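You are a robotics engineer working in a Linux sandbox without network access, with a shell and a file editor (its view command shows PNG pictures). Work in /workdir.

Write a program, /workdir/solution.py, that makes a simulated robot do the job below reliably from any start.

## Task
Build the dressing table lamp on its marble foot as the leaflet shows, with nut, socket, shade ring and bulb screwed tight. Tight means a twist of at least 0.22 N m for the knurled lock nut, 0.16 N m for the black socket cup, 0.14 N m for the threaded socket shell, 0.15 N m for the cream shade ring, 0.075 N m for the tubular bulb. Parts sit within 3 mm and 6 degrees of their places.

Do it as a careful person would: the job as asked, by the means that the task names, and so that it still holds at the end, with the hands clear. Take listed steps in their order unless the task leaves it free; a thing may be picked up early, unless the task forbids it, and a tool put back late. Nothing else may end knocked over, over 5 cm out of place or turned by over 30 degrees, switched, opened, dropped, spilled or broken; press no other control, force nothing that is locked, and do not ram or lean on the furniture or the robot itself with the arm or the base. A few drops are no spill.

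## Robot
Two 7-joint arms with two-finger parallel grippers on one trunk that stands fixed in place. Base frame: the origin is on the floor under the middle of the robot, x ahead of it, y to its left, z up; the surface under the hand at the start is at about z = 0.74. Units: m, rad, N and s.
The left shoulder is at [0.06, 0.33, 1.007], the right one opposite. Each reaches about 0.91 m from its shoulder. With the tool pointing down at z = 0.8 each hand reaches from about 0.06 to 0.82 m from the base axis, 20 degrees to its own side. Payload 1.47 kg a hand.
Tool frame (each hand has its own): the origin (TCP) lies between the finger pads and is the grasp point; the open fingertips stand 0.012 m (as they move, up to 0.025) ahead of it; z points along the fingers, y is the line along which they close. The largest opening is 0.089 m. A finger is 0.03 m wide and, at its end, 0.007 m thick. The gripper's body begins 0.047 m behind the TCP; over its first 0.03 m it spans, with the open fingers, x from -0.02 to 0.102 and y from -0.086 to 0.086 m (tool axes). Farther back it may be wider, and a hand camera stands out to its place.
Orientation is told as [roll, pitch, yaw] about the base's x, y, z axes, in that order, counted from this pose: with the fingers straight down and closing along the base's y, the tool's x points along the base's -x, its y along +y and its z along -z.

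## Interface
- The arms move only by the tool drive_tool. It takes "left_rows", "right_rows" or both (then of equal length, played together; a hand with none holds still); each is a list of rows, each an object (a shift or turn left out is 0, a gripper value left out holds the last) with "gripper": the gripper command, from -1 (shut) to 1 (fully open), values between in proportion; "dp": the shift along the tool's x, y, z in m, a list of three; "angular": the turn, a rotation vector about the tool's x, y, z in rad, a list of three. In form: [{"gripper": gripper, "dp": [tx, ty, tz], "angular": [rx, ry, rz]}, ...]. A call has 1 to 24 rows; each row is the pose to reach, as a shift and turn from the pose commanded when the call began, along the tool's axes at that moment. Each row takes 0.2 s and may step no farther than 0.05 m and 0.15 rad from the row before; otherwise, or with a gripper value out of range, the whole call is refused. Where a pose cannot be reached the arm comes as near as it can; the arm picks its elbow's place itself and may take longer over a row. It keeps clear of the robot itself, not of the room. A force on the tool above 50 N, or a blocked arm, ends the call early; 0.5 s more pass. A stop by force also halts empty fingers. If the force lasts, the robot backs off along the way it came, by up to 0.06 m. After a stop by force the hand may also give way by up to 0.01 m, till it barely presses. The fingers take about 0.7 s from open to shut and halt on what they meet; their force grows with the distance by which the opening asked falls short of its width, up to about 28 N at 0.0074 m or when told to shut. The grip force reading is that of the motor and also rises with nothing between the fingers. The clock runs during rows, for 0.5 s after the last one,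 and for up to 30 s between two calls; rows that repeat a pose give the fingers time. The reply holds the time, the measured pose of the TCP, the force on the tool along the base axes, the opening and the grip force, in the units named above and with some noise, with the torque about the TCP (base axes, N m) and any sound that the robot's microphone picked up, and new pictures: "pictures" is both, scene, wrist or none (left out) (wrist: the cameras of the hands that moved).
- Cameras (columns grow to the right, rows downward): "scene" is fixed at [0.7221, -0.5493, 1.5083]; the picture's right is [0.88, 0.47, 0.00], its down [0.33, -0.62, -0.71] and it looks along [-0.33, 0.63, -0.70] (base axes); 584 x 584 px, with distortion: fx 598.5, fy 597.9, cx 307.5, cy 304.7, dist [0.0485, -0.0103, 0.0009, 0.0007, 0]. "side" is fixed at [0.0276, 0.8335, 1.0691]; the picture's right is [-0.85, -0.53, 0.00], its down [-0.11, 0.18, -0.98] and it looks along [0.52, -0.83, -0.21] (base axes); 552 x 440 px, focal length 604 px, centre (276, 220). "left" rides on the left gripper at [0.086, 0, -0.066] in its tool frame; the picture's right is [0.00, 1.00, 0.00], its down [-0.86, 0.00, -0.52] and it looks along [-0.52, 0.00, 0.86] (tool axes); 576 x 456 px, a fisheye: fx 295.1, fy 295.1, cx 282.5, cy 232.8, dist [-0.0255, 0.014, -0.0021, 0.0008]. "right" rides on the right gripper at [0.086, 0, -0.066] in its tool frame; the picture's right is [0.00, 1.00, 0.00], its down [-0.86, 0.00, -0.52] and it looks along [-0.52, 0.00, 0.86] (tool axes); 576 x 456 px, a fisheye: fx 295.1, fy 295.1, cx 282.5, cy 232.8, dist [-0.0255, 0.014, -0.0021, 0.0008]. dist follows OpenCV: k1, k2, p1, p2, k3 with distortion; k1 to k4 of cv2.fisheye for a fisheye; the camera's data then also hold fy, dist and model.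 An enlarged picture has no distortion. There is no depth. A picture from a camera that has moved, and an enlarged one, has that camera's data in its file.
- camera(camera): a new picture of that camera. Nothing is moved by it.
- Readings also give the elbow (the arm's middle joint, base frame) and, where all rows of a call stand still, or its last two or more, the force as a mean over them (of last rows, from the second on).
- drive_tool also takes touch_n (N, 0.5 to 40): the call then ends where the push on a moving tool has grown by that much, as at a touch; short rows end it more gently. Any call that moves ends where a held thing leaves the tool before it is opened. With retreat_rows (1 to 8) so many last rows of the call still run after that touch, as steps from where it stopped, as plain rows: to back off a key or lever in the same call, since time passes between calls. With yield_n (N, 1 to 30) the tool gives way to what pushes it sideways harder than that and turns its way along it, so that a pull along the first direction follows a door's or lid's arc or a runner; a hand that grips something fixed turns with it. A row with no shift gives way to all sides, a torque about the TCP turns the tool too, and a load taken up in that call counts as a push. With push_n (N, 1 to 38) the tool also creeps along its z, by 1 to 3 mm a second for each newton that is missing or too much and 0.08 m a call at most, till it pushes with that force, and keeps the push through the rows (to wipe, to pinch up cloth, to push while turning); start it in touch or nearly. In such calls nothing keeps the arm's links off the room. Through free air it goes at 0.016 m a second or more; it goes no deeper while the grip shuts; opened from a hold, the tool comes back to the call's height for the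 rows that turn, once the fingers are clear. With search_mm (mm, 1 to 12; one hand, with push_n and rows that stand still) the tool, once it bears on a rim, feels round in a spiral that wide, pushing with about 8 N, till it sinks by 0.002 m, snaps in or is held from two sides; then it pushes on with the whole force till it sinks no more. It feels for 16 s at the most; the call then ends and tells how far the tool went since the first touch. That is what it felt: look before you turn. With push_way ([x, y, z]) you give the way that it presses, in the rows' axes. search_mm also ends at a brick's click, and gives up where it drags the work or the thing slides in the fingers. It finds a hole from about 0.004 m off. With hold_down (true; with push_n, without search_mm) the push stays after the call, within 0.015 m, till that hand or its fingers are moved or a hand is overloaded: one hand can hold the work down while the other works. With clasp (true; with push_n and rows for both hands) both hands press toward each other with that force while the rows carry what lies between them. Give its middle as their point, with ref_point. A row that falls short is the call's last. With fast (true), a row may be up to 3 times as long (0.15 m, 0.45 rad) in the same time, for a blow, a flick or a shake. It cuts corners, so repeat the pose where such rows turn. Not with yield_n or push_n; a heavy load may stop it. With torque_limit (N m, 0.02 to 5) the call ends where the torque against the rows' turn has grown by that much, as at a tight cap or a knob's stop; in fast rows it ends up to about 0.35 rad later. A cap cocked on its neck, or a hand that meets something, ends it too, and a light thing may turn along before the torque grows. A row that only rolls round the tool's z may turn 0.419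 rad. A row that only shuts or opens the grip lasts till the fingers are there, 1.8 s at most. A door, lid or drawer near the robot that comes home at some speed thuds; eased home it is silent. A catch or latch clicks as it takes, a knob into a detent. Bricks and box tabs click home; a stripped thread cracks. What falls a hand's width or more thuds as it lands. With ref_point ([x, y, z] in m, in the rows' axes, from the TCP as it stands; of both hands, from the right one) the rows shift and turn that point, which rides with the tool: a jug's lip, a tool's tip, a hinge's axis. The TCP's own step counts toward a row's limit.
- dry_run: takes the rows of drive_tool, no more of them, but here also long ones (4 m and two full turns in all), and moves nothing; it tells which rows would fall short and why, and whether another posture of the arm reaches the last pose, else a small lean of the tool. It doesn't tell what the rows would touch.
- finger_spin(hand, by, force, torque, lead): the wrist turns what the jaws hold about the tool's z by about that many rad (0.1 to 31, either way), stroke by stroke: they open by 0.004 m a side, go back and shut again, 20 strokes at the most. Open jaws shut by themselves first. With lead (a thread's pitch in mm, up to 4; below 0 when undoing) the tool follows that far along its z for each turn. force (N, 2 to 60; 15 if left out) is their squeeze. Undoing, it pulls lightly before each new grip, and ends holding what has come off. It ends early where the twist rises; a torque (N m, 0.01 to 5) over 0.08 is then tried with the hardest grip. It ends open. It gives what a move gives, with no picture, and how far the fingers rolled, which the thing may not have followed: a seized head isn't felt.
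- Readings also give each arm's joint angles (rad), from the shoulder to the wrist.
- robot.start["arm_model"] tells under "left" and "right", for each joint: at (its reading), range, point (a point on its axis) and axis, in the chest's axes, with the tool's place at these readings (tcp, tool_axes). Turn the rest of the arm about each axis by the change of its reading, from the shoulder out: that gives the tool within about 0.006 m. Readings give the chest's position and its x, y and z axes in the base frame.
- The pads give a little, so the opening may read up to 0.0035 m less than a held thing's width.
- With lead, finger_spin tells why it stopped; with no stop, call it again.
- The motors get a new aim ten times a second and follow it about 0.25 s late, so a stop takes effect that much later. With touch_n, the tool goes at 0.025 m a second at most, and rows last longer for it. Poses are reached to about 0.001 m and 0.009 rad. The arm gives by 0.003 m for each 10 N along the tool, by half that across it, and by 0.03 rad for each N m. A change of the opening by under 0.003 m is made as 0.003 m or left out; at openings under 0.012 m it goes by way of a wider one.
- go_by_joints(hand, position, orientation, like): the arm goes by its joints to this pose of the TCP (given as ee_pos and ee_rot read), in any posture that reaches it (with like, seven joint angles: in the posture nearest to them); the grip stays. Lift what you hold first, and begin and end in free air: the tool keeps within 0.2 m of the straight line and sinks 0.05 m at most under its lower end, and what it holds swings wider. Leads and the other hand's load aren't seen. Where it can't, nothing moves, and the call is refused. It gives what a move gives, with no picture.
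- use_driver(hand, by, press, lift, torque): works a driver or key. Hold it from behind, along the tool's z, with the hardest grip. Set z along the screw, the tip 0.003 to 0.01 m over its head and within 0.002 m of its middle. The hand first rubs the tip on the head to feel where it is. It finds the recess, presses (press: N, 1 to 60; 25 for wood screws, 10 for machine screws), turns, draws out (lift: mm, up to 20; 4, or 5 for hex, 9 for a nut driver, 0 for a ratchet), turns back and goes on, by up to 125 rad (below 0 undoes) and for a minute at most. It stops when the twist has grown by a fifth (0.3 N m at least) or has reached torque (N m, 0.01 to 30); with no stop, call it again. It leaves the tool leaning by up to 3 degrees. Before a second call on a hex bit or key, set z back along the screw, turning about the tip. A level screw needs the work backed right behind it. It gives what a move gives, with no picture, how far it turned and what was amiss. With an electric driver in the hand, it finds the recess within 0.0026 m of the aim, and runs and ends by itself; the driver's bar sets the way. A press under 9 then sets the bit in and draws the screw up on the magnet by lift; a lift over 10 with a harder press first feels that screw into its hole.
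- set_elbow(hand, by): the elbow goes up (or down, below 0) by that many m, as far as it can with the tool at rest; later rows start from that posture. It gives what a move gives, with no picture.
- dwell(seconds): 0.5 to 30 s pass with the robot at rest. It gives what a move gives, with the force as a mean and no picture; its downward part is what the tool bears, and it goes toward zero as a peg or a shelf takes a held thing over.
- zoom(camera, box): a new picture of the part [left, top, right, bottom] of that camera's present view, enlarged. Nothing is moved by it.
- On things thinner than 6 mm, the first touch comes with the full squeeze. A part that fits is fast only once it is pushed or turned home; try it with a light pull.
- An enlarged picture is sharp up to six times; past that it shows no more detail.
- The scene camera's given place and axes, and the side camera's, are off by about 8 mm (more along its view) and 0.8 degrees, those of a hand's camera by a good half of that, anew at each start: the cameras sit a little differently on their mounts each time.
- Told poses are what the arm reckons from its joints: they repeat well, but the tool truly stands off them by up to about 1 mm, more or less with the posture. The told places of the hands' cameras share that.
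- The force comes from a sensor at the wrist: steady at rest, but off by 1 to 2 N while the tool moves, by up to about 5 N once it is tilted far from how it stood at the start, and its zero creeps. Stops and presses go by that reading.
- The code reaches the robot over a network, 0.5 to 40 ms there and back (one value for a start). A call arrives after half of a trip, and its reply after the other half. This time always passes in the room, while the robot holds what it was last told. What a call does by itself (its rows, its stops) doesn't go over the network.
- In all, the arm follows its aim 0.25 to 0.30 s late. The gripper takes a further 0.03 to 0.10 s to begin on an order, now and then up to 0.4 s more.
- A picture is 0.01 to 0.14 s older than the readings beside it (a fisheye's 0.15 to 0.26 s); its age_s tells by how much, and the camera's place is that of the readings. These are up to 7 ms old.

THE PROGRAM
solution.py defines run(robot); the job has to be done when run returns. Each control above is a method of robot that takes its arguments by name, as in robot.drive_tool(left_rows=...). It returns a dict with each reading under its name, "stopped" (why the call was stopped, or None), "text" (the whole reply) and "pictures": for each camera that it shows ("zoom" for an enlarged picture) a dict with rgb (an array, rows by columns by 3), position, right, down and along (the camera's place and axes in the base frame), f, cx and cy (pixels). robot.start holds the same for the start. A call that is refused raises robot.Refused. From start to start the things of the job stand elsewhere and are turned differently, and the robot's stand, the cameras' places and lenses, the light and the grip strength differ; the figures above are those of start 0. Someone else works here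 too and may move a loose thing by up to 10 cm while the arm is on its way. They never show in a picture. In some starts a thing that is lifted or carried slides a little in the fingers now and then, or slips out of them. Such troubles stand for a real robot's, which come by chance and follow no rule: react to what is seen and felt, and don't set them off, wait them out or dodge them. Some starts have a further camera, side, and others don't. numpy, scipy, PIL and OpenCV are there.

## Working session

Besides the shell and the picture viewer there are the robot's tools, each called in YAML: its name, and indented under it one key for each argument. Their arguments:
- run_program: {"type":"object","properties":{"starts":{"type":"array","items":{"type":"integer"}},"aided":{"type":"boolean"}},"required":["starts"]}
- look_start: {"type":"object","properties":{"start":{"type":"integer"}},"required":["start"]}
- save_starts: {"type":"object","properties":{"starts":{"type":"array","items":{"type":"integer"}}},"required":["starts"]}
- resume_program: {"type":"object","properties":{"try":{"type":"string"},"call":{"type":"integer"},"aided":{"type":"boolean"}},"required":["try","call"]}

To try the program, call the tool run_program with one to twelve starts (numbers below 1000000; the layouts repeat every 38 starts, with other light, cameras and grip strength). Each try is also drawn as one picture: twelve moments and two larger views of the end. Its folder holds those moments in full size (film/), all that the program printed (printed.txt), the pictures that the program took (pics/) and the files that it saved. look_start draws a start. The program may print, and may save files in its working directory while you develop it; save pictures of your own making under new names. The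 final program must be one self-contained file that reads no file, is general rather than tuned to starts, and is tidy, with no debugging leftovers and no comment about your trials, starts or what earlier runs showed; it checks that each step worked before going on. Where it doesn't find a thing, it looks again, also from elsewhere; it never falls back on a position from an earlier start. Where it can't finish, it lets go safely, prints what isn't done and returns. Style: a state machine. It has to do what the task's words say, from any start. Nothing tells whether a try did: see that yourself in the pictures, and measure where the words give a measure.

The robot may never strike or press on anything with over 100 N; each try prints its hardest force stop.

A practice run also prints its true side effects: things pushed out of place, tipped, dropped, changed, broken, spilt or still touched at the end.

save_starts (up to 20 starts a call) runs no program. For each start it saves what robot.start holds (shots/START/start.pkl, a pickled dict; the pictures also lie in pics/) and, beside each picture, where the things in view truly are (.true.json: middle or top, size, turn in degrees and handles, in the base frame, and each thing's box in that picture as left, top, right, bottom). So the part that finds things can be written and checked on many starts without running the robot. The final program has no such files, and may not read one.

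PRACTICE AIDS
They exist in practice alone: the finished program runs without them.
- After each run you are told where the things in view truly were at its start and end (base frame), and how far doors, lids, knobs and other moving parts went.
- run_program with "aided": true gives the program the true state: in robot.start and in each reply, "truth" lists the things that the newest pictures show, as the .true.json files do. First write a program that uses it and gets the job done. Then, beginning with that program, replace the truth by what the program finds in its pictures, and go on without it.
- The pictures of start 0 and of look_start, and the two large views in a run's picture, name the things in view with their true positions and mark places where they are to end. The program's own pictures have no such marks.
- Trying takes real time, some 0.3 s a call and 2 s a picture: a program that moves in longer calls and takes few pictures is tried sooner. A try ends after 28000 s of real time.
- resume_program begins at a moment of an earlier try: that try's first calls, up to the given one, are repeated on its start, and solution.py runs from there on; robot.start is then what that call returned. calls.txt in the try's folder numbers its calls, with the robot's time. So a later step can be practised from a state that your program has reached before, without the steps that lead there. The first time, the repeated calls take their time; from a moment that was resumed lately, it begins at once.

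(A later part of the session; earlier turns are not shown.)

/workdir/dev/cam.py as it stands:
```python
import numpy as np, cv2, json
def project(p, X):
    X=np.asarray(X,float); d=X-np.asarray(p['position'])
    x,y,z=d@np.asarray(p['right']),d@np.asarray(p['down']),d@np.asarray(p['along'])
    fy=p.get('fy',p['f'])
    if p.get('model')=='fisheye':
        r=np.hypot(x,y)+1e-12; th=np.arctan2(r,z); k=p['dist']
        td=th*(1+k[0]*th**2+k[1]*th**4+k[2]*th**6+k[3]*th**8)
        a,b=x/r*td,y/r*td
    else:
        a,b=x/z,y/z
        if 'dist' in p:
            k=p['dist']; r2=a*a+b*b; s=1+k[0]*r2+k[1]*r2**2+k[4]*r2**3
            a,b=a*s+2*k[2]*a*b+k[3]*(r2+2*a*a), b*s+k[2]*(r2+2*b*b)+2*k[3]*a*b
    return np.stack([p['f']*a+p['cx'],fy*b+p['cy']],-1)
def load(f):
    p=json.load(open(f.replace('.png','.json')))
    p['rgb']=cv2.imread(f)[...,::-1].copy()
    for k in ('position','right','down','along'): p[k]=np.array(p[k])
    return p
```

```bash
cd /workdir; cat src/g_job.py; cat dev/trace.py dev/build.py dev/lg.sh
```

```text
# ---------------------------------------------------------------- looking closely

def find_foot(view, point):
    """The foot near the point on the mat, as this one picture shows it."""
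    foot = Search(view, point + UP * FOOT.height / 2, 0.04, FOOT.size).place(FOOT, UP)
    foot = resting(foot, view.p, np.full(CELLS.shape[:2], MAT_Z))
    sight = unit(view.p - foot.p)
    return max((fit(foot.moved(sight * by), [view], slack=(0.02,) * 3 + (1e-5,) * 3)
                for by in (-0.012, 0, 0.012)), key=lambda thing: thing.match)


def calibrate(arm, foot, views):
    """Fits the camera's place on its mount to views of the foot from all round."""
    height = UP * (MAT_Z + FOOT.height / 2)
    seen = [find_foot(view, foot.p - UP * FOOT.height / 2).p - height for view in views]
    slopes = np.vstack([np.hstack([np.eye(3)[:, :2], -view.R]) for view in views])
    x = np.linalg.lstsq(slopes, np.concatenate(seen), rcond=None)[0]
    arm.mount_error[:3] += x[2:]
    for view in views:
        view.correct(arm.mount_error)
    foot = Thing(FOOT, height + np.r_[x[:2], 0])
    for reach in (0.004, 0.002):
        foot = fit(foot, views, reach, (0.02, 0.02) + (1e-5,) * 4, mount_error=arm.mount_error)
    return foot


def examine(arm, thing, bench):
    """What really lies where the thing is thought to be, if anything."""
    view = arm.zoom(thing.p, thing.shape.size + 0.022)
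    others = [other for other in bench.things + bench.lamp if other is not thing]
    alike = {step.shape for step in LEAFLET} | set(STANDS)
    found = (recognise(view, thing.p, [thing.shape], ANY_WAY, bench.ground, others, 0.015)
             + recognise(view, thing.p, alike, STANDING, bench.ground, others, 0.015))
    best = max(found, key=lambda seen: seen.match + 0.04 * seen.is_flat
               + 0.08 * (seen.shape is thing.shape))
    return best if best.match > 0.45 else None


def measure_load(arm):
    """Where the held thing sits in the hand: about where it was taken, unless it has slid."""
    pose = arm.pose
    expected = arm.load.carried(pose)
    view = arm.zoom(expected.p, expected.shape.size + 0.012)
    expected = best_spin(fit(expected, [view], 0.002, (0.002, 0.001, 0.0002) + (0.002,) * 3, pose.R),
                         [view])
    spin = pose.R.T @ expected.axis * 0.1
    firm = fit(expected, [view], 0.002, np.r_[0.003, 0.001, 0.0002, np.abs(spin) + 0.002], pose.R)
    loose = max((fit(expected.moved(-UP * sag), [view], 0.004, (0.01, 0.001, 0.01, 0.1, 0.3, 0.3),
                     pose.R) for sag in (0, 0.004, 0.008)), key=lambda thing: thing.match)
    best = loose if loose.match > firm.match + 0.06 else firm
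    if best.match < 0.3:
        raise Trouble(f"the {best.shape.name} is not to be made out in the hand")
    return best.seen_from(pose)


def measure_lamp(arm, thing, lamp):
    """Where a part of the lamp is, on the footing that it stands level at its height."""
    view = arm.zoom(thing.p, thing.shape.size + 0.012)
    others = [other for other in lamp[1:] if other.shape is not thing.shape]
    others += [arm.load.carried(arm.pose)] if arm.load else []
    slack = (0.005, 0.005, 1e-5, 1e-5, 1e-5, 0.1)
    thing = best_spin(fit(thing, [view], 0.004, slack, others=others), [view], others)
    return fit(thing, [view], 0.002, slack, others=others)


# ---------------------------------------------------------------- the job

class State(Enum):
    CLEAR_VIEW = auto()
    FIND_FOOT = auto()
    CALIBRATE = auto()
    SURVEY = auto()
    CHOOSE = auto()
    APPROACH = auto()
    PICK = auto()
    SET_DOWN = auto()
    ALIGN = auto()
    PUT_ON = auto()
    SCREW = auto()
    CHECK = auto()
    RECOVER = auto()
    PARK = auto()
    END = auto()


class Job:
    """The state machine: each state has a method of its name, which returns the next state."""

    STATIONS = [(-0.06, -0.14), (-0.06, 0.14), (0.06, -0.22), (0.06, 0.22), (-0.12, -0.3), (-0.12, 0.3),
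                (0.1, -0.03), (-0.14, 0.03)]
    PATIENCE = 8

    def __init__(self, robot):
        readings = dict(robot.start)
        self.arms = [Arm(robot, side, readings) for side in ("right", "left")]
        self.bench = Bench([arm.chain.shoulder for arm in self.arms])
        self.uncalibrated = list(self.arms)
        self.to_do = list(LEAFLET)
        self.stations = list(self.STATIONS)
        self.thing = self.grasp = self.seat = self.failed = None
        self.troubles = 0

    def run(self):
        state = State.CLEAR_VIEW
        while state is not State.END:
            try:
                state = getattr(self, state.name.lower())()
            except Trouble as trouble:
                print(f"Trouble in {state.name}: {trouble}")
                self.troubles += 1
                if self.troubles > self.PATIENCE:
                    raise GiveUp(trouble) from None
                if state is not State.RECOVER:
                    self.failed = state
                state = State.RECOVER

    @property
    def step(self):
        return self.to_do[0]

    @property
    def expected(self):
        return [step.shape for step in self.to_do] + STANDS

    def planner(self, clearance=CLEARANCES[1]):
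        return Planner(self.bench, self.arms, self.step, None, clearance)

    def go(self, arm, pose, gap=None):
        """Brings the arm to the pose, with the other one out of the way."""
        relief = self.bench.relief()
        for other in self.arms:
            if other is not arm and not other.is_home:
                other.travel(other.home, relief)
        self.arm = arm
        arm.travel(pose, relief, gap)

    def rise(self):
        """Draws the hand straight up, till it and its load are over what stands below."""
        arm = self.arm
        points = arm.load.carried(arm.pose).points if arm.load else arm.p + fingertips(arm.gap) @ arm.R.T
        below = self.bench.relief(margin=0.02).close[cell_of(np.vstack([points, arm.p]))].max()
        arm.move(arm.pose.shifted(UP * max(below + 0.02 - points[:, 2].min(), 0.0)), 0.015)

    def release(self):
        self.arm.set_gap(self.grasp.opening)
        self.arm.load = None

    def clear_view(self):
        for arm in self.arms[::-1] if self.troubles % 2 == 0 else self.arms:
            arm.move(arm.pose.at_height(max(arm.p[2], 1.1)))
            arm.swing(arm.home)
        return State.FIND_FOOT

    def find_foot(self):
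        arm, bench = self.arm, self.bench
        for place in ((0.38, -0.04), (0.42, -0.14), (0.34, 0.06)):
            arm.swing(arm.chain.pose_at(np.r_[place, 1.12], 0))
            arm.move(arm.pose)
            plan = arm.plan_view()
            bench.take_in(plan)
            for patch in patches(grown(plan.odd & plan.mat, -0.045))[:1]:
                point = np.r_[CELLS[patch].mean(axis=0), MAT_Z]
                point[:2] += 0.026 * (plan.view.p - point)[:2] / (plan.view.p - point)[2]
                view = arm.zoom(point + UP * 0.06, 0.14)
                foot = resting(find_foot(view, point), view.p, bench.ground)
                if foot.match > 0.4:
                    bench.lamp = [foot]
                    return State.CALIBRATE
        raise Trouble("the marble foot is not in sight")

    def calibrate(self):
        arm, foot, relief = self.uncalibrated[0], self.bench.lamp[0], self.bench.relief()
        middle, views = arm.chain.bearing(foot.p) + np.pi, []
        for yaw, lean in ((2.3, 0), (1.2, -0.45), (0.75, 0), (-0.75, 0), (-1.2, 0.45), (-2.3, 0)):
            yaws = around(middle - yaw * np.sign(arm.home.p[1]) * -1)[:5]
            for pose in islice(viewpoints(arm, foot.p, 0.15, yaws, (lean, lean / 2, 0), relief), 1):
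                self.go(arm, pose, FULL_GAP)
                views.append(arm.zoom(foot.p, 0.115))
        foot = calibrate(arm, foot, views)
        if len(views) < 4 or foot.match < 0.35:
            arm.mount_error[:] = 0
            raise Trouble("the views of the foot do not agree")
        if arm is self.arms[0]:
            self.bench = Bench(self.bench.shoulders)
        self.bench.lamp = [foot]
        self.uncalibrated.remove(arm)
        return State.SURVEY

    def survey(self):
        if not self.stations:
            raise GiveUp(f"the {self.step.shape.name} is not to be found")
        bench, relief = self.bench, self.bench.relief()
        target = np.r_[bench.lamp[0].p[:2] + self.stations.pop(0), MAT_Z]
        arms = [arm for arm in self.planner().nearest_arms(target) if arm not in self.uncalibrated]
        if self.uncalibrated or len(self.stations) == len(self.STATIONS) - 2:
            arms = [self.arm]
        for arm, pose in islice(((arm, pose) for arm in arms for pose
                                 in viewpoints(arm, target, 0.37, around(0), (0,), relief)), 1):
            self.go(arm, pose, FULL_GAP)
            plan = arm.plan_view()
            bench.take_in(plan)
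            bench.forget_moved(plan)
            bench.identify(plan, arm.zoom, self.expected)
        return State.CALIBRATE if self.uncalibrated else State.CHOOSE

    def choose(self):
        if not self.to_do:
            return State.PARK
        things = [thing for thing in self.bench.things if thing.shape is self.step.shape]
        if not things or (self.bench.missing(self.expected) and len(self.stations) > 4):
            return State.SURVEY
        self.thing = max(things, key=lambda thing: thing.match + thing.is_flat)
        return State.APPROACH

    def approach(self):
        thing, bench = self.thing, self.bench
        grasp = self.grasp = plan_grasp(bench, self.arms, self.step, thing)
        self.go(grasp.arm, above(grasp.pose, thing), grasp.opening)
        seen = self.thing = examine(grasp.arm, thing, bench)
        bench.things.remove(thing)
        if seen is None:
            raise Trouble(f"the {thing.shape.name} is not where it was")
        bench.things.append(seen)
        swing = np.cross(thing.axis, seen.axis) * np.sign(thing.axis @ seen.axis)
        if (seen.shape is not thing.shape or seen.is_flat != thing.is_flat or abs(seen.tilt - thing.tilt) > 1
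                or np.linalg.norm(seen.p - thing.p) > 0.006 or np.linalg.norm(swing) > 0.12):
            return State.CHOOSE
        grasp.pose = carrying(grasp.arm, grasp.load, seen.p, *attitude_of(turn(swing) @ grasp.pose.R))
        return State.PICK

    def pick(self):
        arm, grasp, thing = self.arm, self.grasp, self.thing
        arm.move(above(grasp.pose, thing))
        arm.move(grasp.pose, 0.004, touch_n=6)
        if arm.p[2] > grasp.pose.p[2] + 0.004:
            raise Trouble("the fingers met something on the way down")
        arm.settle(grasp.pose.at_height(max(grasp.pose.p[2], arm.p[2] - 0.001)))
        arm.set_gap(0)
        if not arm.is_holding(thing.shape):
            raise Trouble(f"the fingers missed the {thing.shape.name}")
        held = thing.seen_from(arm.pose)
        arm.load = Thing(thing.shape, held.p * (1, 0, 1), frame_about(grasp.load.R[:, 2], held.R[:, 0]))
        self.bench.things.remove(thing)
        arm.move(above(grasp.pose, thing), 0.015)
        return State.SET_DOWN if grasp.set_down else State.ALIGN

    def set_down(self):
        arm, pose = self.arm, self.grasp.set_down
        self.go(arm, above(pose, arm.load.carried(pose)))
        arm.load = measure_load(arm)
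        if self.grasp.load.carried(pose).tilt < 0.1 and -1.25 < uprighting(arm.load)[0] < 0.6:
            pose = carrying(arm, arm.load, self.grasp.load.carried(pose).p, pose.yaw, *uprighting(arm.load))
        pose = pose.shifted(UP * (MAT_Z - arm.load.carried(pose).points[:, 2].min()))
        arm.move(pose.shifted(UP * 0.012), 0.01)
        arm.move(pose.shifted(-UP * 0.005), 0.001, touch_n=4)
        placed = let_go(arm.load.carried(arm.pose))
        self.release()
        self.bench.things.append(placed)
        self.rise()
        return State.CHOOSE

    def onto(self):
        """The thing on the lamp that centres the next part."""
        foot = self.bench.lamp[0]
        if self.step.onto is ROD_END:
            return Thing(ROD_END, foot.p + UP * (FOOT.height - ROD_END.height) / 2)
        return next(thing for thing in self.bench.lamp if thing.shape is self.step.onto)

    def align(self):
        arm, step, bench, onto = self.arm, self.step, self.bench, self.onto()
        hover = bench.lamp_top + HOVER + step.shape.height / 2
        yaws = around(arm.chain.bearing(onto.p) + np.pi + 1.3 * self.troubles)
        if step.shape is CORE:
            yaws = self.square_yaws(onto, yaws[0])
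        seat = next(self.planner().seat_poses(arm, arm.load, yaws), None)
        if seat is None:
            raise Trouble(f"there is no room to put on the {step.shape.name}")
        self.go(arm, seat.shifted(UP * (hover - step.rest)))
        for _ in range(3):
            arm.load = measure_load(arm)
            onto = measure_lamp(arm, onto, bench.lamp)
            if onto.match < 0.3:
                raise Trouble("the lamp is not where it was")
            if not suits(step, arm.load, 0.003):
                raise Trouble(f"the {step.shape.name} has slid in the fingers")
            yaw = self.square_yaws(onto, seat.yaw)[0] if step.shape is CORE else seat.yaw
            seat = carrying(arm, arm.load, np.r_[onto.p[:2], step.rest], yaw, *uprighting(arm.load))
            over, was = seat.shifted(UP * (hover - step.rest)), arm.pose
            if np.linalg.norm(over.p - was.p) < 0.004 and np.abs(over.attitude - was.attitude).max() < 0.1:
                break
            arm.move(over)
        self.seat = seat
        return State.PUT_ON

    def square_yaws(self, socket, near):
        """The yaws that line the held core's peg up with the cup's socket."""
        peg = tool_frame(0, *uprighting(self.arm.load)) @ self.arm.load.R[:, 0]
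        yaw = np.arctan2(socket.R[1, 0], socket.R[0, 0]) - np.arctan2(peg[1], peg[0])
        return around(near + wrap(yaw - near, np.pi / 2), np.pi / 2)

    def put_on(self):
        arm, step, seat = self.arm, self.step, self.seat
        arm.settle(seat.shifted(UP * (self.bench.lamp_top + 0.004 + step.shape.height / 2 - step.rest)))
        arm.move(seat.shifted(-UP * 0.004), 0.0015, touch_n=8)
        if arm.p[2] > seat.p[2] + 0.0025:
            raise Trouble(f"the {step.shape.name} did not go down")
        self.thing = arm.load.carried(arm.pose).aligned(UP)
        self.release()
        if step.thread:
            return State.SCREW
        return State.CHECK

    def screw(self):
        arm, step, thread = self.arm, self.step, self.step.thread
        tips = step.rest - step.shape.height / 2 + step.tips
        pose = Pose(np.r_[self.thing.p[:2], tips + tip_reach(step.shape.width)], arm.pose.yaw)
        if abs(arm.pose.lean) > 0.1:
            arm.move(above(arm.pose, self.thing))
            arm.move(above(pose, self.thing))
        arm.settle(pose)
        for _ in range(3):
            stopped = arm.call("finger_spin", hand=arm.side, by=31, lead=1000 * thread.lead,
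                               torque=thread.torque)["stopped"]
            if stopped:
                break
        if not stopped or "torque asked for" not in stopped:
            raise Trouble(f"the {step.shape.name} did not get tight: {stopped}")
        if pose.p[2] - arm.p[2] < thread.length - 0.002:
            raise Trouble(f"the {step.shape.name} got tight too soon")
        return State.CHECK

    def check(self):
        arm, step, lamp = self.arm, self.step, self.bench.lamp
        thing = self.thing.moved(UP * (MAT_Z + step.seat + step.shape.height / 2 - self.thing.p[2]))
        arm.move(arm.pose.shifted(UP * (max(self.bench.lamp_top, thing.points[:, 2].max()) + 0.02
                                        - (arm.p + fingertips(arm.gap) @ arm.R.T)[:, 2].min())), 0.015)
        seen = measure_lamp(arm, thing, lamp)
        if seen.match < 0.3 or np.linalg.norm(seen.p - thing.p) > 0.004:
            raise Trouble(f"the {step.shape.name} is not to be seen in its place")
        lamp.append(seen)
        self.to_do.pop(0)
        self.troubles = 0
        return State.CHOOSE

    def recover(self):
        if self.arm.load and self.arm.is_holding(self.arm.load.shape):
            self.rise()
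            return State.ALIGN
        if self.failed in (State.APPROACH, State.PICK):
            self.release()
            self.rise()
            self.stations = list(self.STATIONS)
            return State.CHOOSE
        raise GiveUp(f"trouble in {self.failed.name}")

    def park(self):
        self.arm.travel(self.arm.home, self.bench.relief())
        return State.END


def run(robot):
    job = Job(robot)
    try:
        job.run()
        print("The lamp is built.")
    except GiveUp as reason:
        print(f"Gave up: {reason}. Not done: {', '.join(step.shape.name for step in job.to_do)}.")


# ---- dev only
import sys,os,pickle,time,traceback
sys.path.insert(0,'/workdir/dev')
from devlog import Logged,log,conv
_ctx={'n':0}
def _d(t): return 'None' if t is None else '%s p=%s ax=%s m=%.2f'%(t.shape.name.split()[-1],np.round(t.p*1000,1).tolist(),np.round(t.R[:,2],3).tolist(),t.match)+(' spin=%.1f'%np.degrees(np.arctan2(t.R[1,0],t.R[0,0])) if t.shape.square is not None else '')
def _tr(t):
    T=[x for x in (_ctx['robot'].truth or []) if t is not None and x['name'].split()[-1]==t.shape.name.split()[-1]]
    if not T: return ''
    x=min(T,key=lambda x:np.linalg.norm(t.p-x['centre'])); return 'ERR %s tilt %.0f/%s yaw %s'%(np.round((t.p-x['centre'])*1000,1).tolist(),np.degrees(t.tilt),x['tilt'],x['yaw'])
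def _pk(t): return t and (t.shape.name,t.p,t.R,t.match)
def _cv(v): return dict(conv(v),hand=(v.blockers[0].p,v.blockers[0].R,v.blockers[0].gap),cast=v.cast,n=_ctx['robot'].n)
def _save(kind,**k):
    pickle.dump(dict(k,kind=kind,view=_ctx['last'],err=_ctx['arm'].mount_error.copy(),truth=_ctx['robot'].truth),open('v%03d_%s.pkl'%(_ctx['robot'].n,kind),'wb'))
_view=Arm.view
def _view2(self,pic):
    v=_view(self,pic); c=_cv(v); c['rgb']=None; _ctx['last']=c; _ctx['arm']=self
    cv2.imwrite('v%03d.png'%_ctx['robot'].n,v.rgb[...,::-1]); return v
Arm.view=_view2
_examine,_measure_load,_measure_lamp,_plan_grasp,_calibrate,_identify=examine,measure_load,measure_lamp,plan_grasp,calibrate,Bench.identify
def examine(arm,thing,bench):
    r=_examine(arm,thing,bench); log('examine',_d(thing),'->',_d(r),_tr(r or thing)); _save('examine',thing=_pk(thing),got=_pk(r),others=[_pk(t) for t in bench.things+bench.lamp if t is not thing],mat=cv2.minAreaRect(cv2.findNonZero(bench.mat.astype(np.uint8)))); return r
def measure_load(arm,*a):
    was=arm.load
    try: r=_measure_load(arm,*a)
    except Trouble: _save('load',thing=_pk(was),got=None); raise
    log('load',_d(was),'->',_d(r),_tr(r.carried(arm.pose))); _save('load',thing=_pk(was),got=_pk(r)); return r
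def measure_lamp(arm,thing,lamp,*a,**k):
    r=_measure_lamp(arm,thing,lamp,*a,**k); log('lamp',_d(thing),'->',_d(r),_tr(r)); _save('lamp',thing=_pk(thing),got=_pk(r),others=[_pk(t) for t in lamp],load=_pk(arm.load)); return r
def plan_grasp(*a):
    g=_plan_grasp(*a); log('grasp',g.arm.side,g.pose.p,g.pose.attitude,'firm %.1f open %.0f'%(1000*firmness(g.load),1000*g.opening),*(['down',g.set_down.p,g.set_down.attitude] if g.set_down else [])); return g
def calibrate(arm,foot,views):
    r=_calibrate(arm,foot,views); log('cal',len(views),_d(r),arm.mount_error,_tr(r)); return r
def _identify2(self,plan,zoom,expected,*a):
    _save('plan',things=[_pk(t) for t in self.things],lamp=[_pk(t) for t in self.lamp]); T0=_ctx['robot'].truth; old=list(self.things); _identify(self,plan,zoom,expected,*a); _ctx['robot'].truth=T0
    for t in self.things:
        if t not in old: log('found',_d(t),_tr(t))
    log('missing',[m.name for m in self.missing(expected)])
Bench.identify=_identify2
def _wrap(name):
    f=getattr(Job,name)
    def g(self):
        log('=====',name.upper(),self.to_do[0].shape.name if self.to_do else '','troubles',self.troubles)
        try: return f(self)
        except Trouble as e: log('!!!!! TROUBLE',name,e); raise
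    setattr(Job,name,g)
for _s in State:
    if _s is not State.END: _wrap(_s.name.lower())
_run=run
def run(robot):
    _ctx['robot']=robot=Logged(robot)
    try: _run(robot)
    except Exception: log('!!!!! CRASH',traceback.format_exc()); raise
    log('END')
import sys,glob
fs=sorted(glob.glob('/workdir/src/*.py'))
extra=sys.argv[1:]
open('/workdir/solution.py','w').write(''.join(open(f).read() for f in fs+extra))
#!/bin/bash
# lg.sh run from-pattern n
sed 's/ p=/ /g; s/ax=\[-\?0.0, -\?0.0, 1.0\]//g; s/drive_tool/dt/; s/go_by_joints/gj/; s/ [0-9.]*+[0-9.]* / /' runs/$1/log.txt | grep -m1 -A$3 -- "$2" | cut -c1-${4:-200}
```

```bash
cd /workdir; cat dev/devlog.py dev/S.py dev/fake.py dev/t14.py dev/stats.py; ls runs; ls runs/015_start0 | head -30; du -sh runs
```

```text
"""Dev-only wrapper: logs every call to log.txt."""
import time, numpy as np
class Logged:
    def __init__(s,robot): s._r=robot; s.start=robot.start; s.Refused=robot.Refused; s.n=0; s.t=time.time(); s.truth=robot.start.get('truth')
    def __getattr__(s,name):
        def f(**kw):
            t=time.time(); cpu=t-s.t; s.n+=1
            try: r=getattr(s._r,name)(**kw)
            except s.Refused as e:
                log(s.n,name,'REFUSED',e); s.n-=1; raise
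            s.t=time.time()
            if r.get('truth'): s.truth=r['truth']
            h=kw.get('hand') or kw.get('camera') or ('left' if 'left_rows' in kw else 'right')
            ex=[l for l in r['text'].split('\n') if not l.startswith(('left_','right_','chest','time_s','stopped','stops so','left joints','right joints','taken')) and 'times; it' not in l]
            k={a:b for a,b in kw.items() if not a.endswith('rows') and a not in('hand','position','orientation','like','camera','box')}
            st=(r['stopped'] or '').replace('the force on the tool changed by as much as was asked','TOUCH').split('; the commanded')[0]
            with open('log.txt','a') as f:
                print(s.n,'t%s'%r.get('time_s',''),'%.1f+%.1f'%(cpu,s.t-t),name,h[0],k or '',*([str(r.get(h+'_'+q)).replace(' ','') for q in('ee_pos','ee_rot','contact_force','finger_gap','joint angles')] if name not in('zoom','camera') else []),st,ex or '',file=f)
            return r
        return f
def log(*a):
    with open('log.txt','a') as f: print('#',*[np.round(x,4) if isinstance(x,(np.ndarray,float)) else x for x in a],file=f)
def conv(x):
    if hasattr(x,'told_R'): return dict(rgb=x.rgb,position=x.told_p,right=x.told_R[:,0],down=x.told_R[:,1],along=x.told_R[:,2],f=x.f[0],fy=x.f[1],cx=x.c[0],cy=x.c[1],**({'model':'fisheye','dist':x.fisheye} if x.fisheye is not None else {}))
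    if isinstance(x,(list,tuple)): return [conv(y) for y in x]
    if isinstance(x,dict): return {k:conv(y) for k,y in x.items()}
    return x
"""loads src pieces into one namespace for offline tests"""
import glob,pickle,time,sys
for _f in sorted(glob.glob('/workdir/src/*.py')): exec(compile(open(_f).read(),_f,'exec'))
np.set_printoptions(precision=4,suppress=True,linewidth=160)
from cam import load
from stats import truth
SH={'plinth':PLINTH,'ball':BALL,'spacer':SPACER,'drum':DRUM,'bead':BEAD,'nut':NUT,'cup':CUP,'core':CORE,'shell':SHELL,'dish':DISH,'ring':RING,'bulb':BULB,'chimney':CHIMNEY,'crown':CROWN,'foot':FOOT}
def from_truth(t,az=0):
    R=turn(UP*np.radians(t['yaw']))
    if t['tilt']: R=turn(heading(az)*np.radians(t['tilt']))@R
    return Thing(SH[t['name'].split()[-1]],np.array(t['centre'],float),R)
def draw(view,things,size=None,crop=None,gain=1.0,label=None):
    im=np.clip(255*(view.rgb/255.)**(1/gain),0,255).astype(np.uint8); o=np.zeros(2); k=1.0
    if crop is not None:
        c=view.project(things[0].p if not isinstance(crop,tuple) else crop[0]); r=crop if not isinstance(crop,tuple) else crop[1]
        h=r*view.f[0]/np.linalg.norm((things[0].p if not isinstance(crop,tuple) else crop[0])-view.p)*1.1; k=size/(2*h); o=c-h
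        im=cv2.warpAffine(im,np.array([[k,0,-o[0]*k],[0,k,-o[1]*k]]),(size,size))
    elif size: k=size/im.shape[1]; im=cv2.resize(im,None,fx=k,fy=k,interpolation=cv2.INTER_AREA)
    for t in things:
        X,_,out=t.edges(view,0.002)
        for u,b in zip((view.project(X)-o)*k,out):
            if np.abs(u).max()<5000: cv2.circle(im,tuple(np.round(u*16).astype(int).tolist()),12,(255,0,0) if b else (0,255,0),-1,cv2.LINE_AA,4)
    if label: cv2.putText(im,label,(2,13),cv2.FONT_HERSHEY_SIMPLEX,0.45,(255,0,255),1,cv2.LINE_AA)
    return im
def tile(ims,n,out='/workdir/dev/m1.png'):
    ims=list(ims); h=max(i.shape[0] for i in ims); w=max(i.shape[1] for i in ims)
    ims=[np.pad(i,((0,h-i.shape[0]),(0,w-i.shape[1]),(0,0))) for i in ims]
    while len(ims)%n: ims.append(ims[0]*0)
    cv2.imwrite(out,np.vstack([np.hstack(ims[i:i+n]) for i in range(0,len(ims),n)])[...,::-1])
def V(p,e=np.zeros(6)):
    if 'hand' in p: return View(p,e,Hand(*p['hand']))
    v=View(p,e); mR=np.array([[0,1,0],[-0.8545,0,-0.5195],[-0.5195,0,0.8545]]).T; R=v.told_R@mR.T
    v.blockers=[Hand(v.told_p-R@[0.086,0,-0.066],R,0.089)]; return v
def show_plan(P):
    o=cv2.remap(P.view.rgb,P.pixels,None,cv2.INTER_LINEAR); o[P.odd]=o[P.odd]//2+np.uint8((127,0,0)); o[~P.table]//=3; o[~P.seen,1]=90
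    o[P.mat&~grown(P.mat,-0.002)]=(255,255,0); return o[30:420,40:680]
from S import *
class FakeRobot:
    class Refused(Exception): pass
    def __init__(s,st): s.start=pickle.load(open('/workdir/shots/%d/start.pkl'%st,'rb'))
def world(s):
    r=FakeRobot(s); rd=dict(r.start); arms=[Arm(r,sd,rd) for sd in('left','right')]
    for A in arms:
        h=A.home; rd[A.side+'_ee_pos']=h.p; rd[A.side+'_ee_rot']=[0,0,h.yaw]; rd[A.side+'_joint angles']=A.chain.solve(h)
    T=truth(s); B=Bench([A.chain.shoulder for A in arms]); leaf=([t for t in T if 'leaflet' in t['name']]+[None])[0]
    ft=[t for t in T if t['name'].endswith('foot')]
    return r,arms,T,B,leaf,ft
def scene(s):
    r,arms,T,B,leaf,ft=world(s)
    if not ft:
        c=np.array([t['centre'] for t in T if 'lamp' not in t['name'] and abs(t['foot_top_z'][0]-.749)<1e-4])
        f=np.array([0.443,0.065]) if s==0 else (c.min(0)+c.max(0))[:2]/2
    else: f=np.array(ft[0]['centre'][:2])
    B.mat=np.all(np.abs(CELLS-f)<[0.149,0.309],axis=2); B.table[:]=True
    if leaf is None: leaf=dict(centre=[max(f[0]+.325,max(t['centre'][0] for t in T)+.13),f[1]+.08],yaw=-90)
    d=(CELLS-leaf['centre'][:2])@turn(UP*np.radians(leaf['yaw']))[:2,:2]
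    B.bulky=np.all(np.abs(d)<[0.21,0.097],axis=2)
    B.lamp=[Thing(FOOT,np.r_[f,MAT_Z+FOOT.height/2])]
    for t in T:
        if 'lamp' in t['name']: continue
        p=np.array(t['centre']); o=p[:2]-f; k=np.argmax(np.abs(o)-[.15,.31]); out=np.zeros(3); out[k]=np.sign(o[k])
        if t['tilt'] in(90,96): out=heading(np.radians(t['yaw']))
        ax=np.cos(np.radians(t['tilt']))*UP+np.sin(np.radians(t['tilt']))*out
        th=Thing(SH[t['name'].split()[-1]],p,frame_about(ax))
        if th.is_flat: th=th.aligned(UP*np.sign(ax[2]))
        B.things.append(resting(th,p+UP,B.ground))
    return arms,B
from fake import *
for s in map(int,sys.argv[1:]):
    arms,B=scene(s); out=[]; t0=time.time()
    for st in LEAFLET:
        c=[t for t in B.things if t.shape is st.shape]
        if not c: out.append(st.shape.name.split()[-1]+'?'); continue
        th=c[0]; txt=st.shape.name.split()[-1]
        for k in range(4):
            t1=time.time()
            try: g=plan_grasp(B,arms,st,th)
            except Trouble as e: txt+=' FAIL tilt%d %s'%(np.degrees(th.tilt),th.p); break
            dt=time.time()-t1
            if st.shape is CROWN and not g.set_down: break
            if g.set_down or round(g.pose.lean,2) not in(0,.55) or g.opening<st.shape.width+.0159 or dt>2: txt+=' [%s t%d l%.2f r%.2f f%.1f o%d%s %.1fs]'%(g.arm.side[0],np.degrees(th.tilt),g.pose.lean,g.pose.roll,1000*firmness(g.load),1000*(g.opening-st.shape.width),'>%.2f'%g.set_down.lean if g.set_down else '',dt)
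            if not g.set_down: break
            B.things.remove(th); th=let_go(g.load.carried(g.set_down)); B.things.append(th)
        B.things.remove(th); B.lamp.append(Thing(st.shape,np.r_[B.lamp[0].p[:2],MAT_Z+st.seat+st.shape.height/2]))
        if ' ' in txt: out.append(txt)
    print(s,'%.0fs'%(time.time()-t0),'; '.join(out),flush=True)
import json,glob,pickle,collections
import numpy as np
def truth(s):
    out={}
    for f in sorted(glob.glob(f'/workdir/shots/{s}/pics/*.true.json')):
        for t in json.load(open(f))['things']:
            out[(t['name'],tuple(t['centre']))]=t
    return list(out.values())
if __name__=='__main__':
    by=collections.defaultdict(list)
    for s in range(40):
        T=truth(s)
        d=pickle.load(open(f'/workdir/shots/{s}/start.pkl','rb'))
        print(s,len(T),list(d['pictures']),d['left_ee_pos'],d['right_ee_pos'],d['chest position'], [ (t['name'].split()[-1],t['tilt']) for t in T if t['tilt']>2])
        for t in T: by[t['name']].append(t)
    for n,L in by.items():
        c=np.array([t['centre'] for t in L])
        print(n,len(L),c.min(0),c.max(0),set(tuple(t['size']) for t in L))
003_start0
004_start0
005_start9
006_start9
007_start9
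008_start9
009_start9
010_start9
011_start9
012_start0
012_start1
012_start2
012_start5
013_start9
014_start0
014_start1
014_start14
014_start18
014_start22
014_start24
014_start33
014_start6
015_start0
015_start29
015_start3
015_start9
calls.txt
film
film.png
log.txt
pics
printed.txt
solution.py
v007.png
v008.png
v011.png
v014.png
v017.png
v020.png
v023.png
v026.png
v030.png
v030_plan.pkl
v031.png
v032.png
v033.png
v034.png
v035.png
v036.png
v037.png
v038.png
v039.png
v040.png
v041.png
v042.png
v043.png
900M	runs
```

View /workdir/start0/pics/000_scene.png

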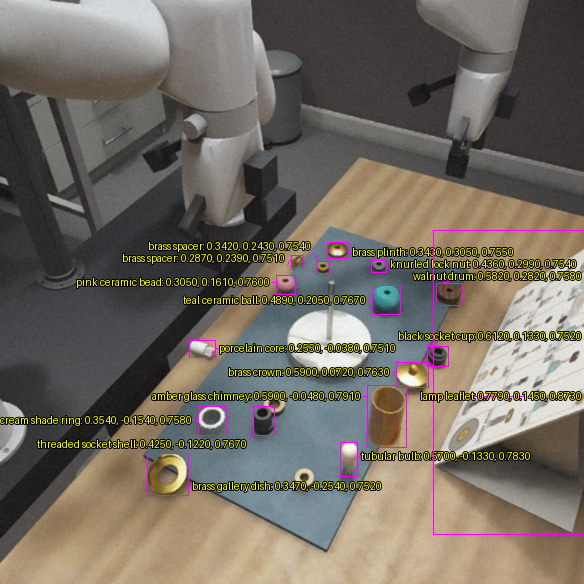

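```bash
cd /workdir; dev/lg.sh 015_start3 '= APPROACH' 70 230
```

```text
# ===== APPROACH brass plinth troubles 0
# grasp left [0.4224 0.116  0.7784] [-0.005  0.55   0.   ] firm 1.1 open 58
82 t97.5 gj l  [0.4224,0.1157,1.1081] [-0.004,-0.548,-0.005] [0.2,-0.3,0.3] 0.0889 [0.642,-0.536,0.031,2.313,-0.382,0.955,-2.318]  
83 t98.4 dt l  [0.4225,0.1157,1.1081] [-0.004,-0.548,-0.005] [0.2,-0.4,0.4] 0.0581 [0.642,-0.536,0.031,2.313,-0.382,0.955,-2.318]  
84 t101.0 dt l  [0.4229,0.1172,0.8085] [0.003,-0.551,-0.005] [-0.1,-0.6,0.2] 0.0581 [0.246,0.04,0.26,2.602,-1.548,0.267,-1.162]  
85 t zoom l   
# examine plinth [426.2, 115.9, 755.0]  m=0.76 -> plinth [426.1, 113.4, 755.0]  m=0.83 ERR [1.1, -0.6, 0.0] tilt 0/0 yaw -26.0
# ===== PICK brass plinth troubles 0
86 t102.9 dt l  [0.4217,0.1131,0.8086] [0.003,-0.551,-0.005] [-0.1,-0.4,0.2] 0.0581 [0.253,0.042,0.267,2.599,-1.534,0.274,-1.164]  
87 t105.1 dt l {'touch_n': 6} [0.4224,0.1133,0.7782] [0.003,-0.551,-0.005] [0.5,-0.7,0.1] 0.0581 [0.258,0.157,0.265,2.552,-1.752,0.305,-0.951]  
88 t106.2 dt l  [0.4225,0.1135,0.7784] [-0.005,-0.548,0.0] [0.1,-0.4,0.0] 0.0581 [0.253,0.157,0.264,2.55,-1.758,0.295,-0.948]  
89 t107.9 dt l  [0.4225,0.1134,0.7784] [-0.003,-0.548,-0.002] [0.1,-0.7,0.1] 0.0414 [0.255,0.157,0.264,2.55,-1.756,0.297,-0.949]  
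90 t109.4 dt l  [0.4223,0.1137,0.8092] [-0.004,-0.548,-0.01] [0.3,-0.3,-1.2] 0.0414 [0.246,0.042,0.262,2.599,-1.541,0.258,-1.173]  
# ===== ALIGN brass plinth troubles 0
91 t111.4 dt l  [0.4217,0.1136,0.9593] [-0.004,-0.548,-0.01] [-0.1,-0.6,-1.2] 0.0414 [0.504,-0.414,0.119,2.637,-0.534,0.517,-2.114]  
92 t114.2 gj l  [0.4934,-0.0894,0.9716] [-0.002,-0.55,1.33] [-0.3,-0.5,-1.4] 0.0414 [0.955,0.869,-0.016,0.78,-0.415,1.841,-0.913]  
93 t115.3 dt l  [0.4924,-0.0886,0.9711] [-0.002,-0.55,1.328] [0.0,-0.7,-1.1] 0.0414 [0.953,0.86,-0.014,0.798,-0.415,1.834,-0.909]  
94 t zoom l   
# load plinth [9.1, 0.0, 21.8] ax=[-0.523, 0.0, -0.853] m=0.00 -> plinth [10.3, -1.2, 20.4] ax=[-0.506, 0.003, -0.863] m=0.85 ERR [1.1, -0.0, 0.4] tilt 1/0 yaw 50.0
95 t zoom l   
# lamp end [494.0, -85.4, 895.0]  m=0.00 -> end [494.1, -85.2, 895.0]  m=0.76 
# ===== PUT_ON brass plinth troubles 0
96 t116.9 dt l  [0.4929,-0.0864,0.9348] [0.007,-0.531,1.334] [-0.1,-0.6,-0.9] 0.0414 [0.932,0.824,0.002,0.953,-0.4,1.716,-0.86]  
97 t122.3 dt l {'touch_n': 8} [0.4934,-0.0866,0.8994] [0.007,-0.531,1.334] [0.1,-0.8,-1.3] 0.0414 [0.923,0.834,0.007,1.033,-0.401,1.632,-0.827]  
98 t127.6 dt l {'touch_n': 8} [0.4926,-0.0862,0.8631] [0.007,-0.531,1.334] [0.1,-1.1,-1.3] 0.0414 [0.918,0.855,0.01,1.1,-0.405,1.552,-0.796]  
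99 t133.0 dt l {'touch_n': 8} [0.493,-0.0864,0.8281] [0.007,-0.531,1.334] [0.0,-0.9,-1.3] 0.0414 [0.913,0.892,0.014,1.134,-0.41,1.485,-0.77]  
100 t137.2 dt l {'touch_n': 8} [0.4929,-0.0868,0.8084] [-0.003,-0.529,1.33] [-0.5,-0.5,0.5] 0.0414 [0.913,0.908,0.014,1.166,-0.421,1.433,-0.752] stopped in row 18 (left hand): TOUCH 
# !!!!! TROUBLE put_on the brass plinth did not go down
# ===== RECOVER brass plinth troubles 1
101 t140.1 dt l  [0.4925,-0.0857,0.9508] [-0.003,-0.527,1.33] [0.1,-0.9,-1.9] 0.0414 [0.927,0.805,0.016,0.942,-0.415,1.737,-0.871]  
# ===== ALIGN brass plinth troubles 1
102 t141.5 dt l  [0.4927,-0.0857,0.9756] [-0.003,-0.527,1.33] [0.2,-0.6,-1.6] 0.0414 [0.932,0.82,0.01,0.846,-0.419,1.81,-0.902]  
# 103 gj REFUSED it found no way there; nothing moved
# !!!!! TROUBLE align gj was refused: it found no way there; nothing moved
# ===== RECOVER brass plinth troubles 2
103 t142.7 dt l  [0.4927,-0.0857,0.9755] [-0.003,-0.527,1.33] [0.1,-0.5,-1.6] 0.0414 [0.932,0.82,0.012,0.846,-0.419,1.81,-0.902]  
# ===== ALIGN brass plinth troubles 2
# 104 gj REFUSED it found no way there; nothing moved
# !!!!! TROUBLE align gj was refused: it found no way there; nothing moved
# ===== RECOVER brass plinth troubles 3
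104 t144.0 dt l  [0.4927,-0.0857,0.9755] [-0.003,-0.527,1.33] [0.2,-0.8,-1.6] 0.0414 [0.932,0.82,0.012,0.846,-0.419,1.81,-0.902]  
# ===== ALIGN brass plinth troubles 3
105 t146.1 gj l  [0.4925,-0.0847,0.9706] [0.002,-0.53,-0.004] [0.3,-0.7,-1.7] 0.0414 [0.876,0.215,-0.003,1.899,-0.597,0.761,-1.888]  
106 t147.3 dt l  [0.4925,-0.0832,0.9705] [0.002,-0.53,-0.002] [0.3,-0.6,-1.3] 0.0414 [0.874,0.211,-0.003,1.902,-0.597,0.761,-1.887]  
107 t zoom l   
# load plinth [10.3, -1.2, 20.4] ax=[-0.506, 0.003, -0.863] m=0.85 -> plinth [9.8, -1.2, 20.5] ax=[-0.504, 0.001, -0.863] m=0.81 ERR [0.4, -1.4, 0.9] tilt 0/0 yaw -26.0
108 t zoom l   
# lamp end [494.0, -85.4, 895.0]  m=0.00 -> end [494.2, -85.8, 895.0]  m=0.74 
# ===== PUT_ON brass plinth troubles 3
109 t148.8 dt l  [0.4922,-0.0849,0.9346] [0.005,-0.527,-0.011] [0.0,-0.5,-1.3] 0.0414 [0.873,0.26,-0.009,1.939,-0.642,0.688,-1.834]  
110 t149.9 dt l  [0.4922,-0.085,0.935] [0.004,-0.527,-0.011] [-0.1,-0.5,-1.3] 0.0414 [0.873,0.26,-0.009,1.937,-0.642,0.688,-1.834]  
111 t151.1 dt l  [0.4926,-0.0845,0.9341] [0.0,-0.536,0.002] [0.0,-0.4,-1.3] 0.0414 [0.876,0.258,-0.014,1.943,-0.656,0.682,-1.813]  
112 t156.4 dt l {'touch_n': 8} [0.4919,-0.0848,0.8982] [0.002,-0.532,0.0] [-2.3,0.3,-1.0] 0.0414 [0.88,0.314,-0.026,1.969,-0.712,0.614,-1.744]  
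113 t161.8 dt l {'touch_n': 8} [0.4923,-0.0847,0.8636] [-0.009,-0.527,0.004] [-3.1,-0.6,-0.2] 0.0414 [0.878,0.375,-0.042,1.986,-0.764,0.539,-1.681]  
114 t167.1 dt l {'touch_n': 8} [0.4923,-0.0844,0.8267] [0.0,-0.532,-0.003] [-2.5,-2.4,-0.2] 0.0414 [0.932,0.45,-0.11,1.988,-0.822,0.473,-1.604]  
115 t170.9 dt l {'touch_n': 8} [0.4925,-0.0845,0.8083] [0.002,-0.532,-0.002] [-1.5,-0.9,-0.1] 0.0414 [0.939,0.49,-0.124,1.981,-0.857,0.445,-1.559] stopped in row 16 (left hand): TOUCH 
# !!!!! TROUBLE put_on the brass plinth did not go down
# ===== RECOVER brass plinth troubles 4
116 t173.9 dt l  [0.4939,-0.0845,0.9502] [0.004,-0.532,-0.005] [0.3,-0.6,-1.2] 0.0414 [0.864,0.241,0.002,1.922,-0.628,0.719,-1.855]  
# ===== ALIGN brass plinth troubles 4
117 t175.2 dt l  [0.4932,-0.0845,0.9761] [0.004,-0.532,-0.005] [0.4,-0.7,-1.2] 0.0414 [0.859,0.209,0.014,1.892,-0.595,0.773,-1.897]  
118 t177.1 gj l  [0.4921,-0.0868,0.9697] [0.0,-0.527,1.295] [0.4,-0.5,-1.6] 0.0414 [0.944,0.796,-0.005,0.908,-0.412,1.765,-0.922]  
119 t178.2 dt l  [0.4921,-0.0866,0.9718] [-0.002,-0.526,1.293] [0.2,-0.7,-1.3] 0.0414 [0.944,0.794,-0.005,0.904,-0.412,1.768,-0.923]  
120 t zoom l   
# load plinth [9.8, -1.2, 20.5] ax=[-0.504, 0.001, -0.863] m=0.81 -> plinth [10.8, -1.2, 20.4] ax=[-0.503, 0.003, -0.864] m=0.81 ERR [0.5, -1.1, 0.8] tilt 0/0 yaw 49.0
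121 t zoom l   
# lamp end [494.0, -85.4, 895.0]  m=0.00 -> end [494.8, -85.2, 895.0]  m=0.74 
# ===== PUT_ON brass plinth troubles 4
122 t179.7 dt l  [0.4936,-0.0858,0.9348] [0.004,-0.536,1.3] [-0.2,-0.8,-1.4] 0.0414 [0.935,0.805,-0.002,0.991,-0.414,1.689,-0.883]  
123 t185.1 dt l {'touch_n': 8} [0.494,-0.086,0.8992] [0.007,-0.527,1.298] [-0.2,-0.7,-0.8] 0.0414 [0.925,0.813,0.007,1.073,-0.41,1.6,-0.852]  
124 t190.4 dt l {'touch_n': 8} [0.4934,-0.0859,0.8626] [0.005,-0.536,1.299] [-0.1,-1.2,-1.2] 0.0414 [0.923,0.843,0.009,1.127,-0.419,1.529,-0.817]  
```

```bash
cd /workdir; grep -h '^#' runs/015_start0/log.txt | sed 's/ p=/ /g; s/ax=\[-\?0.0, -\?0.0, 1.0\]//g' | sed -n '28,110p' | cut -c1-220
```

```text
# ===== CHOOSE brass plinth troubles 0
# ===== APPROACH brass plinth troubles 0
# grasp left [0.3358 0.3011 0.7784] [0.7854 0.55   0.    ] firm 1.1 open 58
# examine plinth [338.5, 303.9, 755.0]  m=0.85 -> plinth [344.0, 306.2, 755.0]  m=0.87 ERR [1.0, 1.2, 0.0] tilt 0/0 yaw -90.0
# ===== CHOOSE brass plinth troubles 0
# ===== APPROACH brass plinth troubles 0
# grasp left [0.3413 0.3035 0.7784] [0.786 0.55  0.   ] firm 1.1 open 58
# examine plinth [344.0, 306.2, 755.0]  m=0.87 -> plinth [344.2, 306.3, 755.0]  m=0.88 ERR [1.2, 1.3, 0.0] tilt 0/0 yaw -90.0
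# ===== PICK brass plinth troubles 0
# ===== ALIGN brass plinth troubles 0
# load plinth [9.3, -0.0, 21.8] ax=[-0.523, 0.0, -0.853] m=0.00 -> plinth [10.6, -1.1, 22.5] ax=[-0.554, 0.004, -0.832] m=0.86 ERR [0.5, 1.4, 0.7] tilt 2/3 yaw 11.0
# lamp end [443.3, 65.8, 895.0]  m=0.00 -> end [442.5, 66.5, 895.0]  m=0.76 
# ===== PUT_ON brass plinth troubles 0
# ===== CHECK brass plinth troubles 0
# lamp plinth [442.4, 66.3, 781.0]  m=0.86 -> plinth [442.2, 66.5, 781.0]  m=0.77 ERR [0.2, 1.5, -0.0] tilt 0/0 yaw 10.0
# ===== CHOOSE teal ball troubles 0
# ===== APPROACH teal ball troubles 0
# grasp left [0.4892 0.2024 0.7822] [2.534 0.55  0.   ] firm 7.8 open 67
# examine ball [485.4, 205.0, 766.9]  m=0.80 -> ball [489.2, 205.9, 767.0]  m=0.86 ERR [0.2, 0.9, 0.0] tilt 0/0 yaw 116.0
# ===== PICK teal ball troubles 0
# ===== ALIGN teal ball troubles 0
# load ball [4.0, -0.0, 15.1] ax=[-0.523, 0.0, -0.853] m=0.00 -> ball [3.7, -1.1, 14.9] ax=[-0.522, -0.007, -0.853] m=0.82 ERR [0.5, 1.3, -0.1] tilt 0/0 yaw 117.0
# lamp end [443.3, 65.8, 895.0]  m=0.00 -> end [442.5, 66.3, 895.0]  m=0.74 
# ===== PUT_ON teal ball troubles 0
# ===== CHECK teal ball troubles 0
# lamp ball [442.7, 66.2, 805.0]  m=0.82 -> ball [442.1, 66.3, 805.0]  m=0.73 ERR [0.1, 1.3, 0.0] tilt 0/0 yaw 116.0
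# ===== CHOOSE brass spacer troubles 0
# ===== APPROACH brass spacer troubles 0
# grasp left [0.3412 0.2399 0.7791] [2.534 0.55  0.   ] firm 2.2 open 41
# examine spacer [338.2, 242.0, 754.0]  m=0.69 -> spacer [342.0, 244.0, 754.0]  m=0.89 ERR [-0.0, 1.0, -0.0] tilt 0/0 yaw 88.0
# ===== PICK brass spacer troubles 0
# ===== ALIGN brass spacer troubles 0
# load spacer [9.6, -0.0, 23.6] ax=[-0.523, 0.0, -0.853] m=0.00 -> spacer [9.4, -0.9, 23.6] ax=[-0.523, 0.006, -0.853] m=0.90 ERR [-0.4, 1.2, 0.7] tilt 0/1 yaw 88.0
# lamp end [443.3, 65.8, 895.0]  m=0.00 -> end [442.4, 66.5, 895.0]  m=0.76 
# ===== PUT_ON brass spacer troubles 0
# ===== CHECK brass spacer troubles 0
# lamp spacer [442.3, 65.9, 828.0]  m=0.90 -> spacer [442.2, 65.8, 828.0]  m=0.76 ERR [0.2, 0.8, -0.0] tilt 0/0 yaw 88.0
# ===== CHOOSE walnut drum troubles 0
# ===== APPROACH walnut drum troubles 0
# grasp left [0.5773 0.2825 0.7769] [ 2.534 -0.     0.   ] firm 7.0 open 60
# examine drum [577.3, 282.5, 758.0]  m=0.81 -> drum [582.4, 283.0, 758.3]  m=0.81 ERR [0.4, 1.0, 0.3] tilt 0/0 yaw 157.0
# ===== PICK walnut drum troubles 0
# ===== ALIGN walnut drum troubles 0
# load drum [0.1, -0.0, 18.5] ax=[0.0, 0.0, -1.0] m=0.00 -> drum [-0.1, -0.4, 18.4] ax=[0.0, 0.0, -1.0] m=0.69 ERR [-0.1, 0.1, 0.7] tilt 0/0 yaw 159.0
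# lamp end [443.3, 65.8, 895.0]  m=0.00 -> end [442.7, 65.5, 895.0]  m=0.82 
# ===== PUT_ON walnut drum troubles 0
# ===== CHECK walnut drum troubles 0
# lamp drum [443.2, 65.0, 842.0]  m=0.69 -> drum [443.5, 65.4, 842.0]  m=0.78 ERR [0.5, 0.4, 0.0] tilt 0/0 yaw 159.0
# ===== CHOOSE brass spacer troubles 0
# ===== APPROACH brass spacer troubles 0
# grasp right [0.2762 0.2378 0.7706] [ 3.1309 -0.3279  0.    ] firm 4.9 open 41 down [0.318  0.278  0.7781] [4.3109 0.     0.    ]
# examine spacer [282.9, 237.8, 750.9] ax=[-0.587, 0.006, 0.809] m=0.77 -> spacer [285.4, 238.5, 752.5] ax=[-0.595, 0.0, 0.804] m=0.88 ERR [-1.6, -0.5, 1.5] tilt 36/35 yaw -28.0
# ===== PICK brass spacer troubles 0
# !!!!! TROUBLE pick the right arm fell short
# ===== RECOVER brass spacer troubles 1
# ===== CHOOSE brass spacer troubles 1
# ===== APPROACH brass spacer troubles 1
# grasp left [0.2786 0.2404 0.774 ] [3.3253 0.1775 0.157 ] firm 5.3 open 41 down [0.561  0.348  0.7799] [3.1774 0.5    0.    ]
# examine spacer [285.4, 238.5, 752.5] ax=[-0.595, 0.0, 0.804] m=0.88 -> spacer [292.0, 240.9, 757.2] ax=[-0.606, -0.001, 0.795] m=0.65 ERR [5.0, 1.9, 6.2] tilt 37/35 yaw -28.0
# ===== CHOOSE brass spacer troubles 1
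# ===== APPROACH brass spacer troubles 1
# grasp left [0.2851 0.2408 0.7784] [3.1432 0.1484 0.    ] firm 5.3 open 41 down [0.5608 0.348  0.7795] [3.1774 0.5    0.    ]
# examine spacer [292.0, 240.9, 757.2] ax=[-0.606, -0.001, 0.795] m=0.65 -> spacer [292.8, 239.6, 757.5] ax=[-0.606, 0.003, 0.796] m=0.64 ERR [5.8, 0.6, 6.5] tilt 37/35 yaw -28.0
# ===== PICK brass spacer troubles 1
# !!!!! TROUBLE pick stopped in row 5 (left hand): the held thing left the tool; the commanded pose is now the measured one
# ===== RECOVER brass spacer troubles 2
# ===== CHOOSE brass spacer troubles 2
# ===== SURVEY brass spacer troubles 2
# found spacer [283.0, 236.1, 750.9] ax=[-0.598, 0.005, 0.801] m=0.79 ERR [-4.0, -1.9, -0.1] tilt 37/36 yaw -31.0
# missing []
# ===== CHOOSE brass spacer troubles 2
# ===== APPROACH brass spacer troubles 2
# grasp left [0.2789 0.2361 0.7724] [3.133  0.2888 0.    ] firm 5.3 open 41 down [0.5579 0.3479 0.781 ] [3.1774 0.38   0.    ]
# examine spacer [283.0, 236.1, 750.9] ax=[-0.598, 0.005, 0.801] m=0.79 -> spacer [296.0, 236.5, 760.4] ax=[-0.655, 0.009, 0.756] m=0.61 ERR [9.0, -1.5, 9.4] tilt 41/36 yaw -31.0
# ===== CHOOSE brass spacer troubles 2
# ===== APPROACH brass spacer troubles 2
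# grasp left [0.2916 0.2366 0.7793] [3.1281 0.0863 0.    ] firm 7.2 open 41 down [0.5587 0.348  0.7786] [3.1774 0.25   0.    ]
# examine spacer [296.0, 236.5, 760.4] ax=[-0.655, 0.009, 0.756] m=0.61 -> spacer [293.7, 239.3, 758.4] ax=[-0.615, -0.0, 0.788] m=0.63 ERR [6.7, 1.3, 7.4] tilt 38/36 yaw -31.0
# ===== PICK brass spacer troubles 2
# ===== SET_DOWN brass spacer troubles 2
# load spacer [5.8, 0.0, 20.0] ax=[-0.717, 0.0, -0.697] m=0.00 -> spacer [0.7, 0.2, 29.2] ax=[-0.747, 0.063, -0.662] m=0.88 ERR [0.4, -0.5, 0.0] tilt 35/35 yaw -31.0
# !!!!! TROUBLE set_down stopped in row 15 (left hand): the held thing left the tool; the commanded pose is now the measured one
# ===== RECOVER brass spacer troubles 3
```

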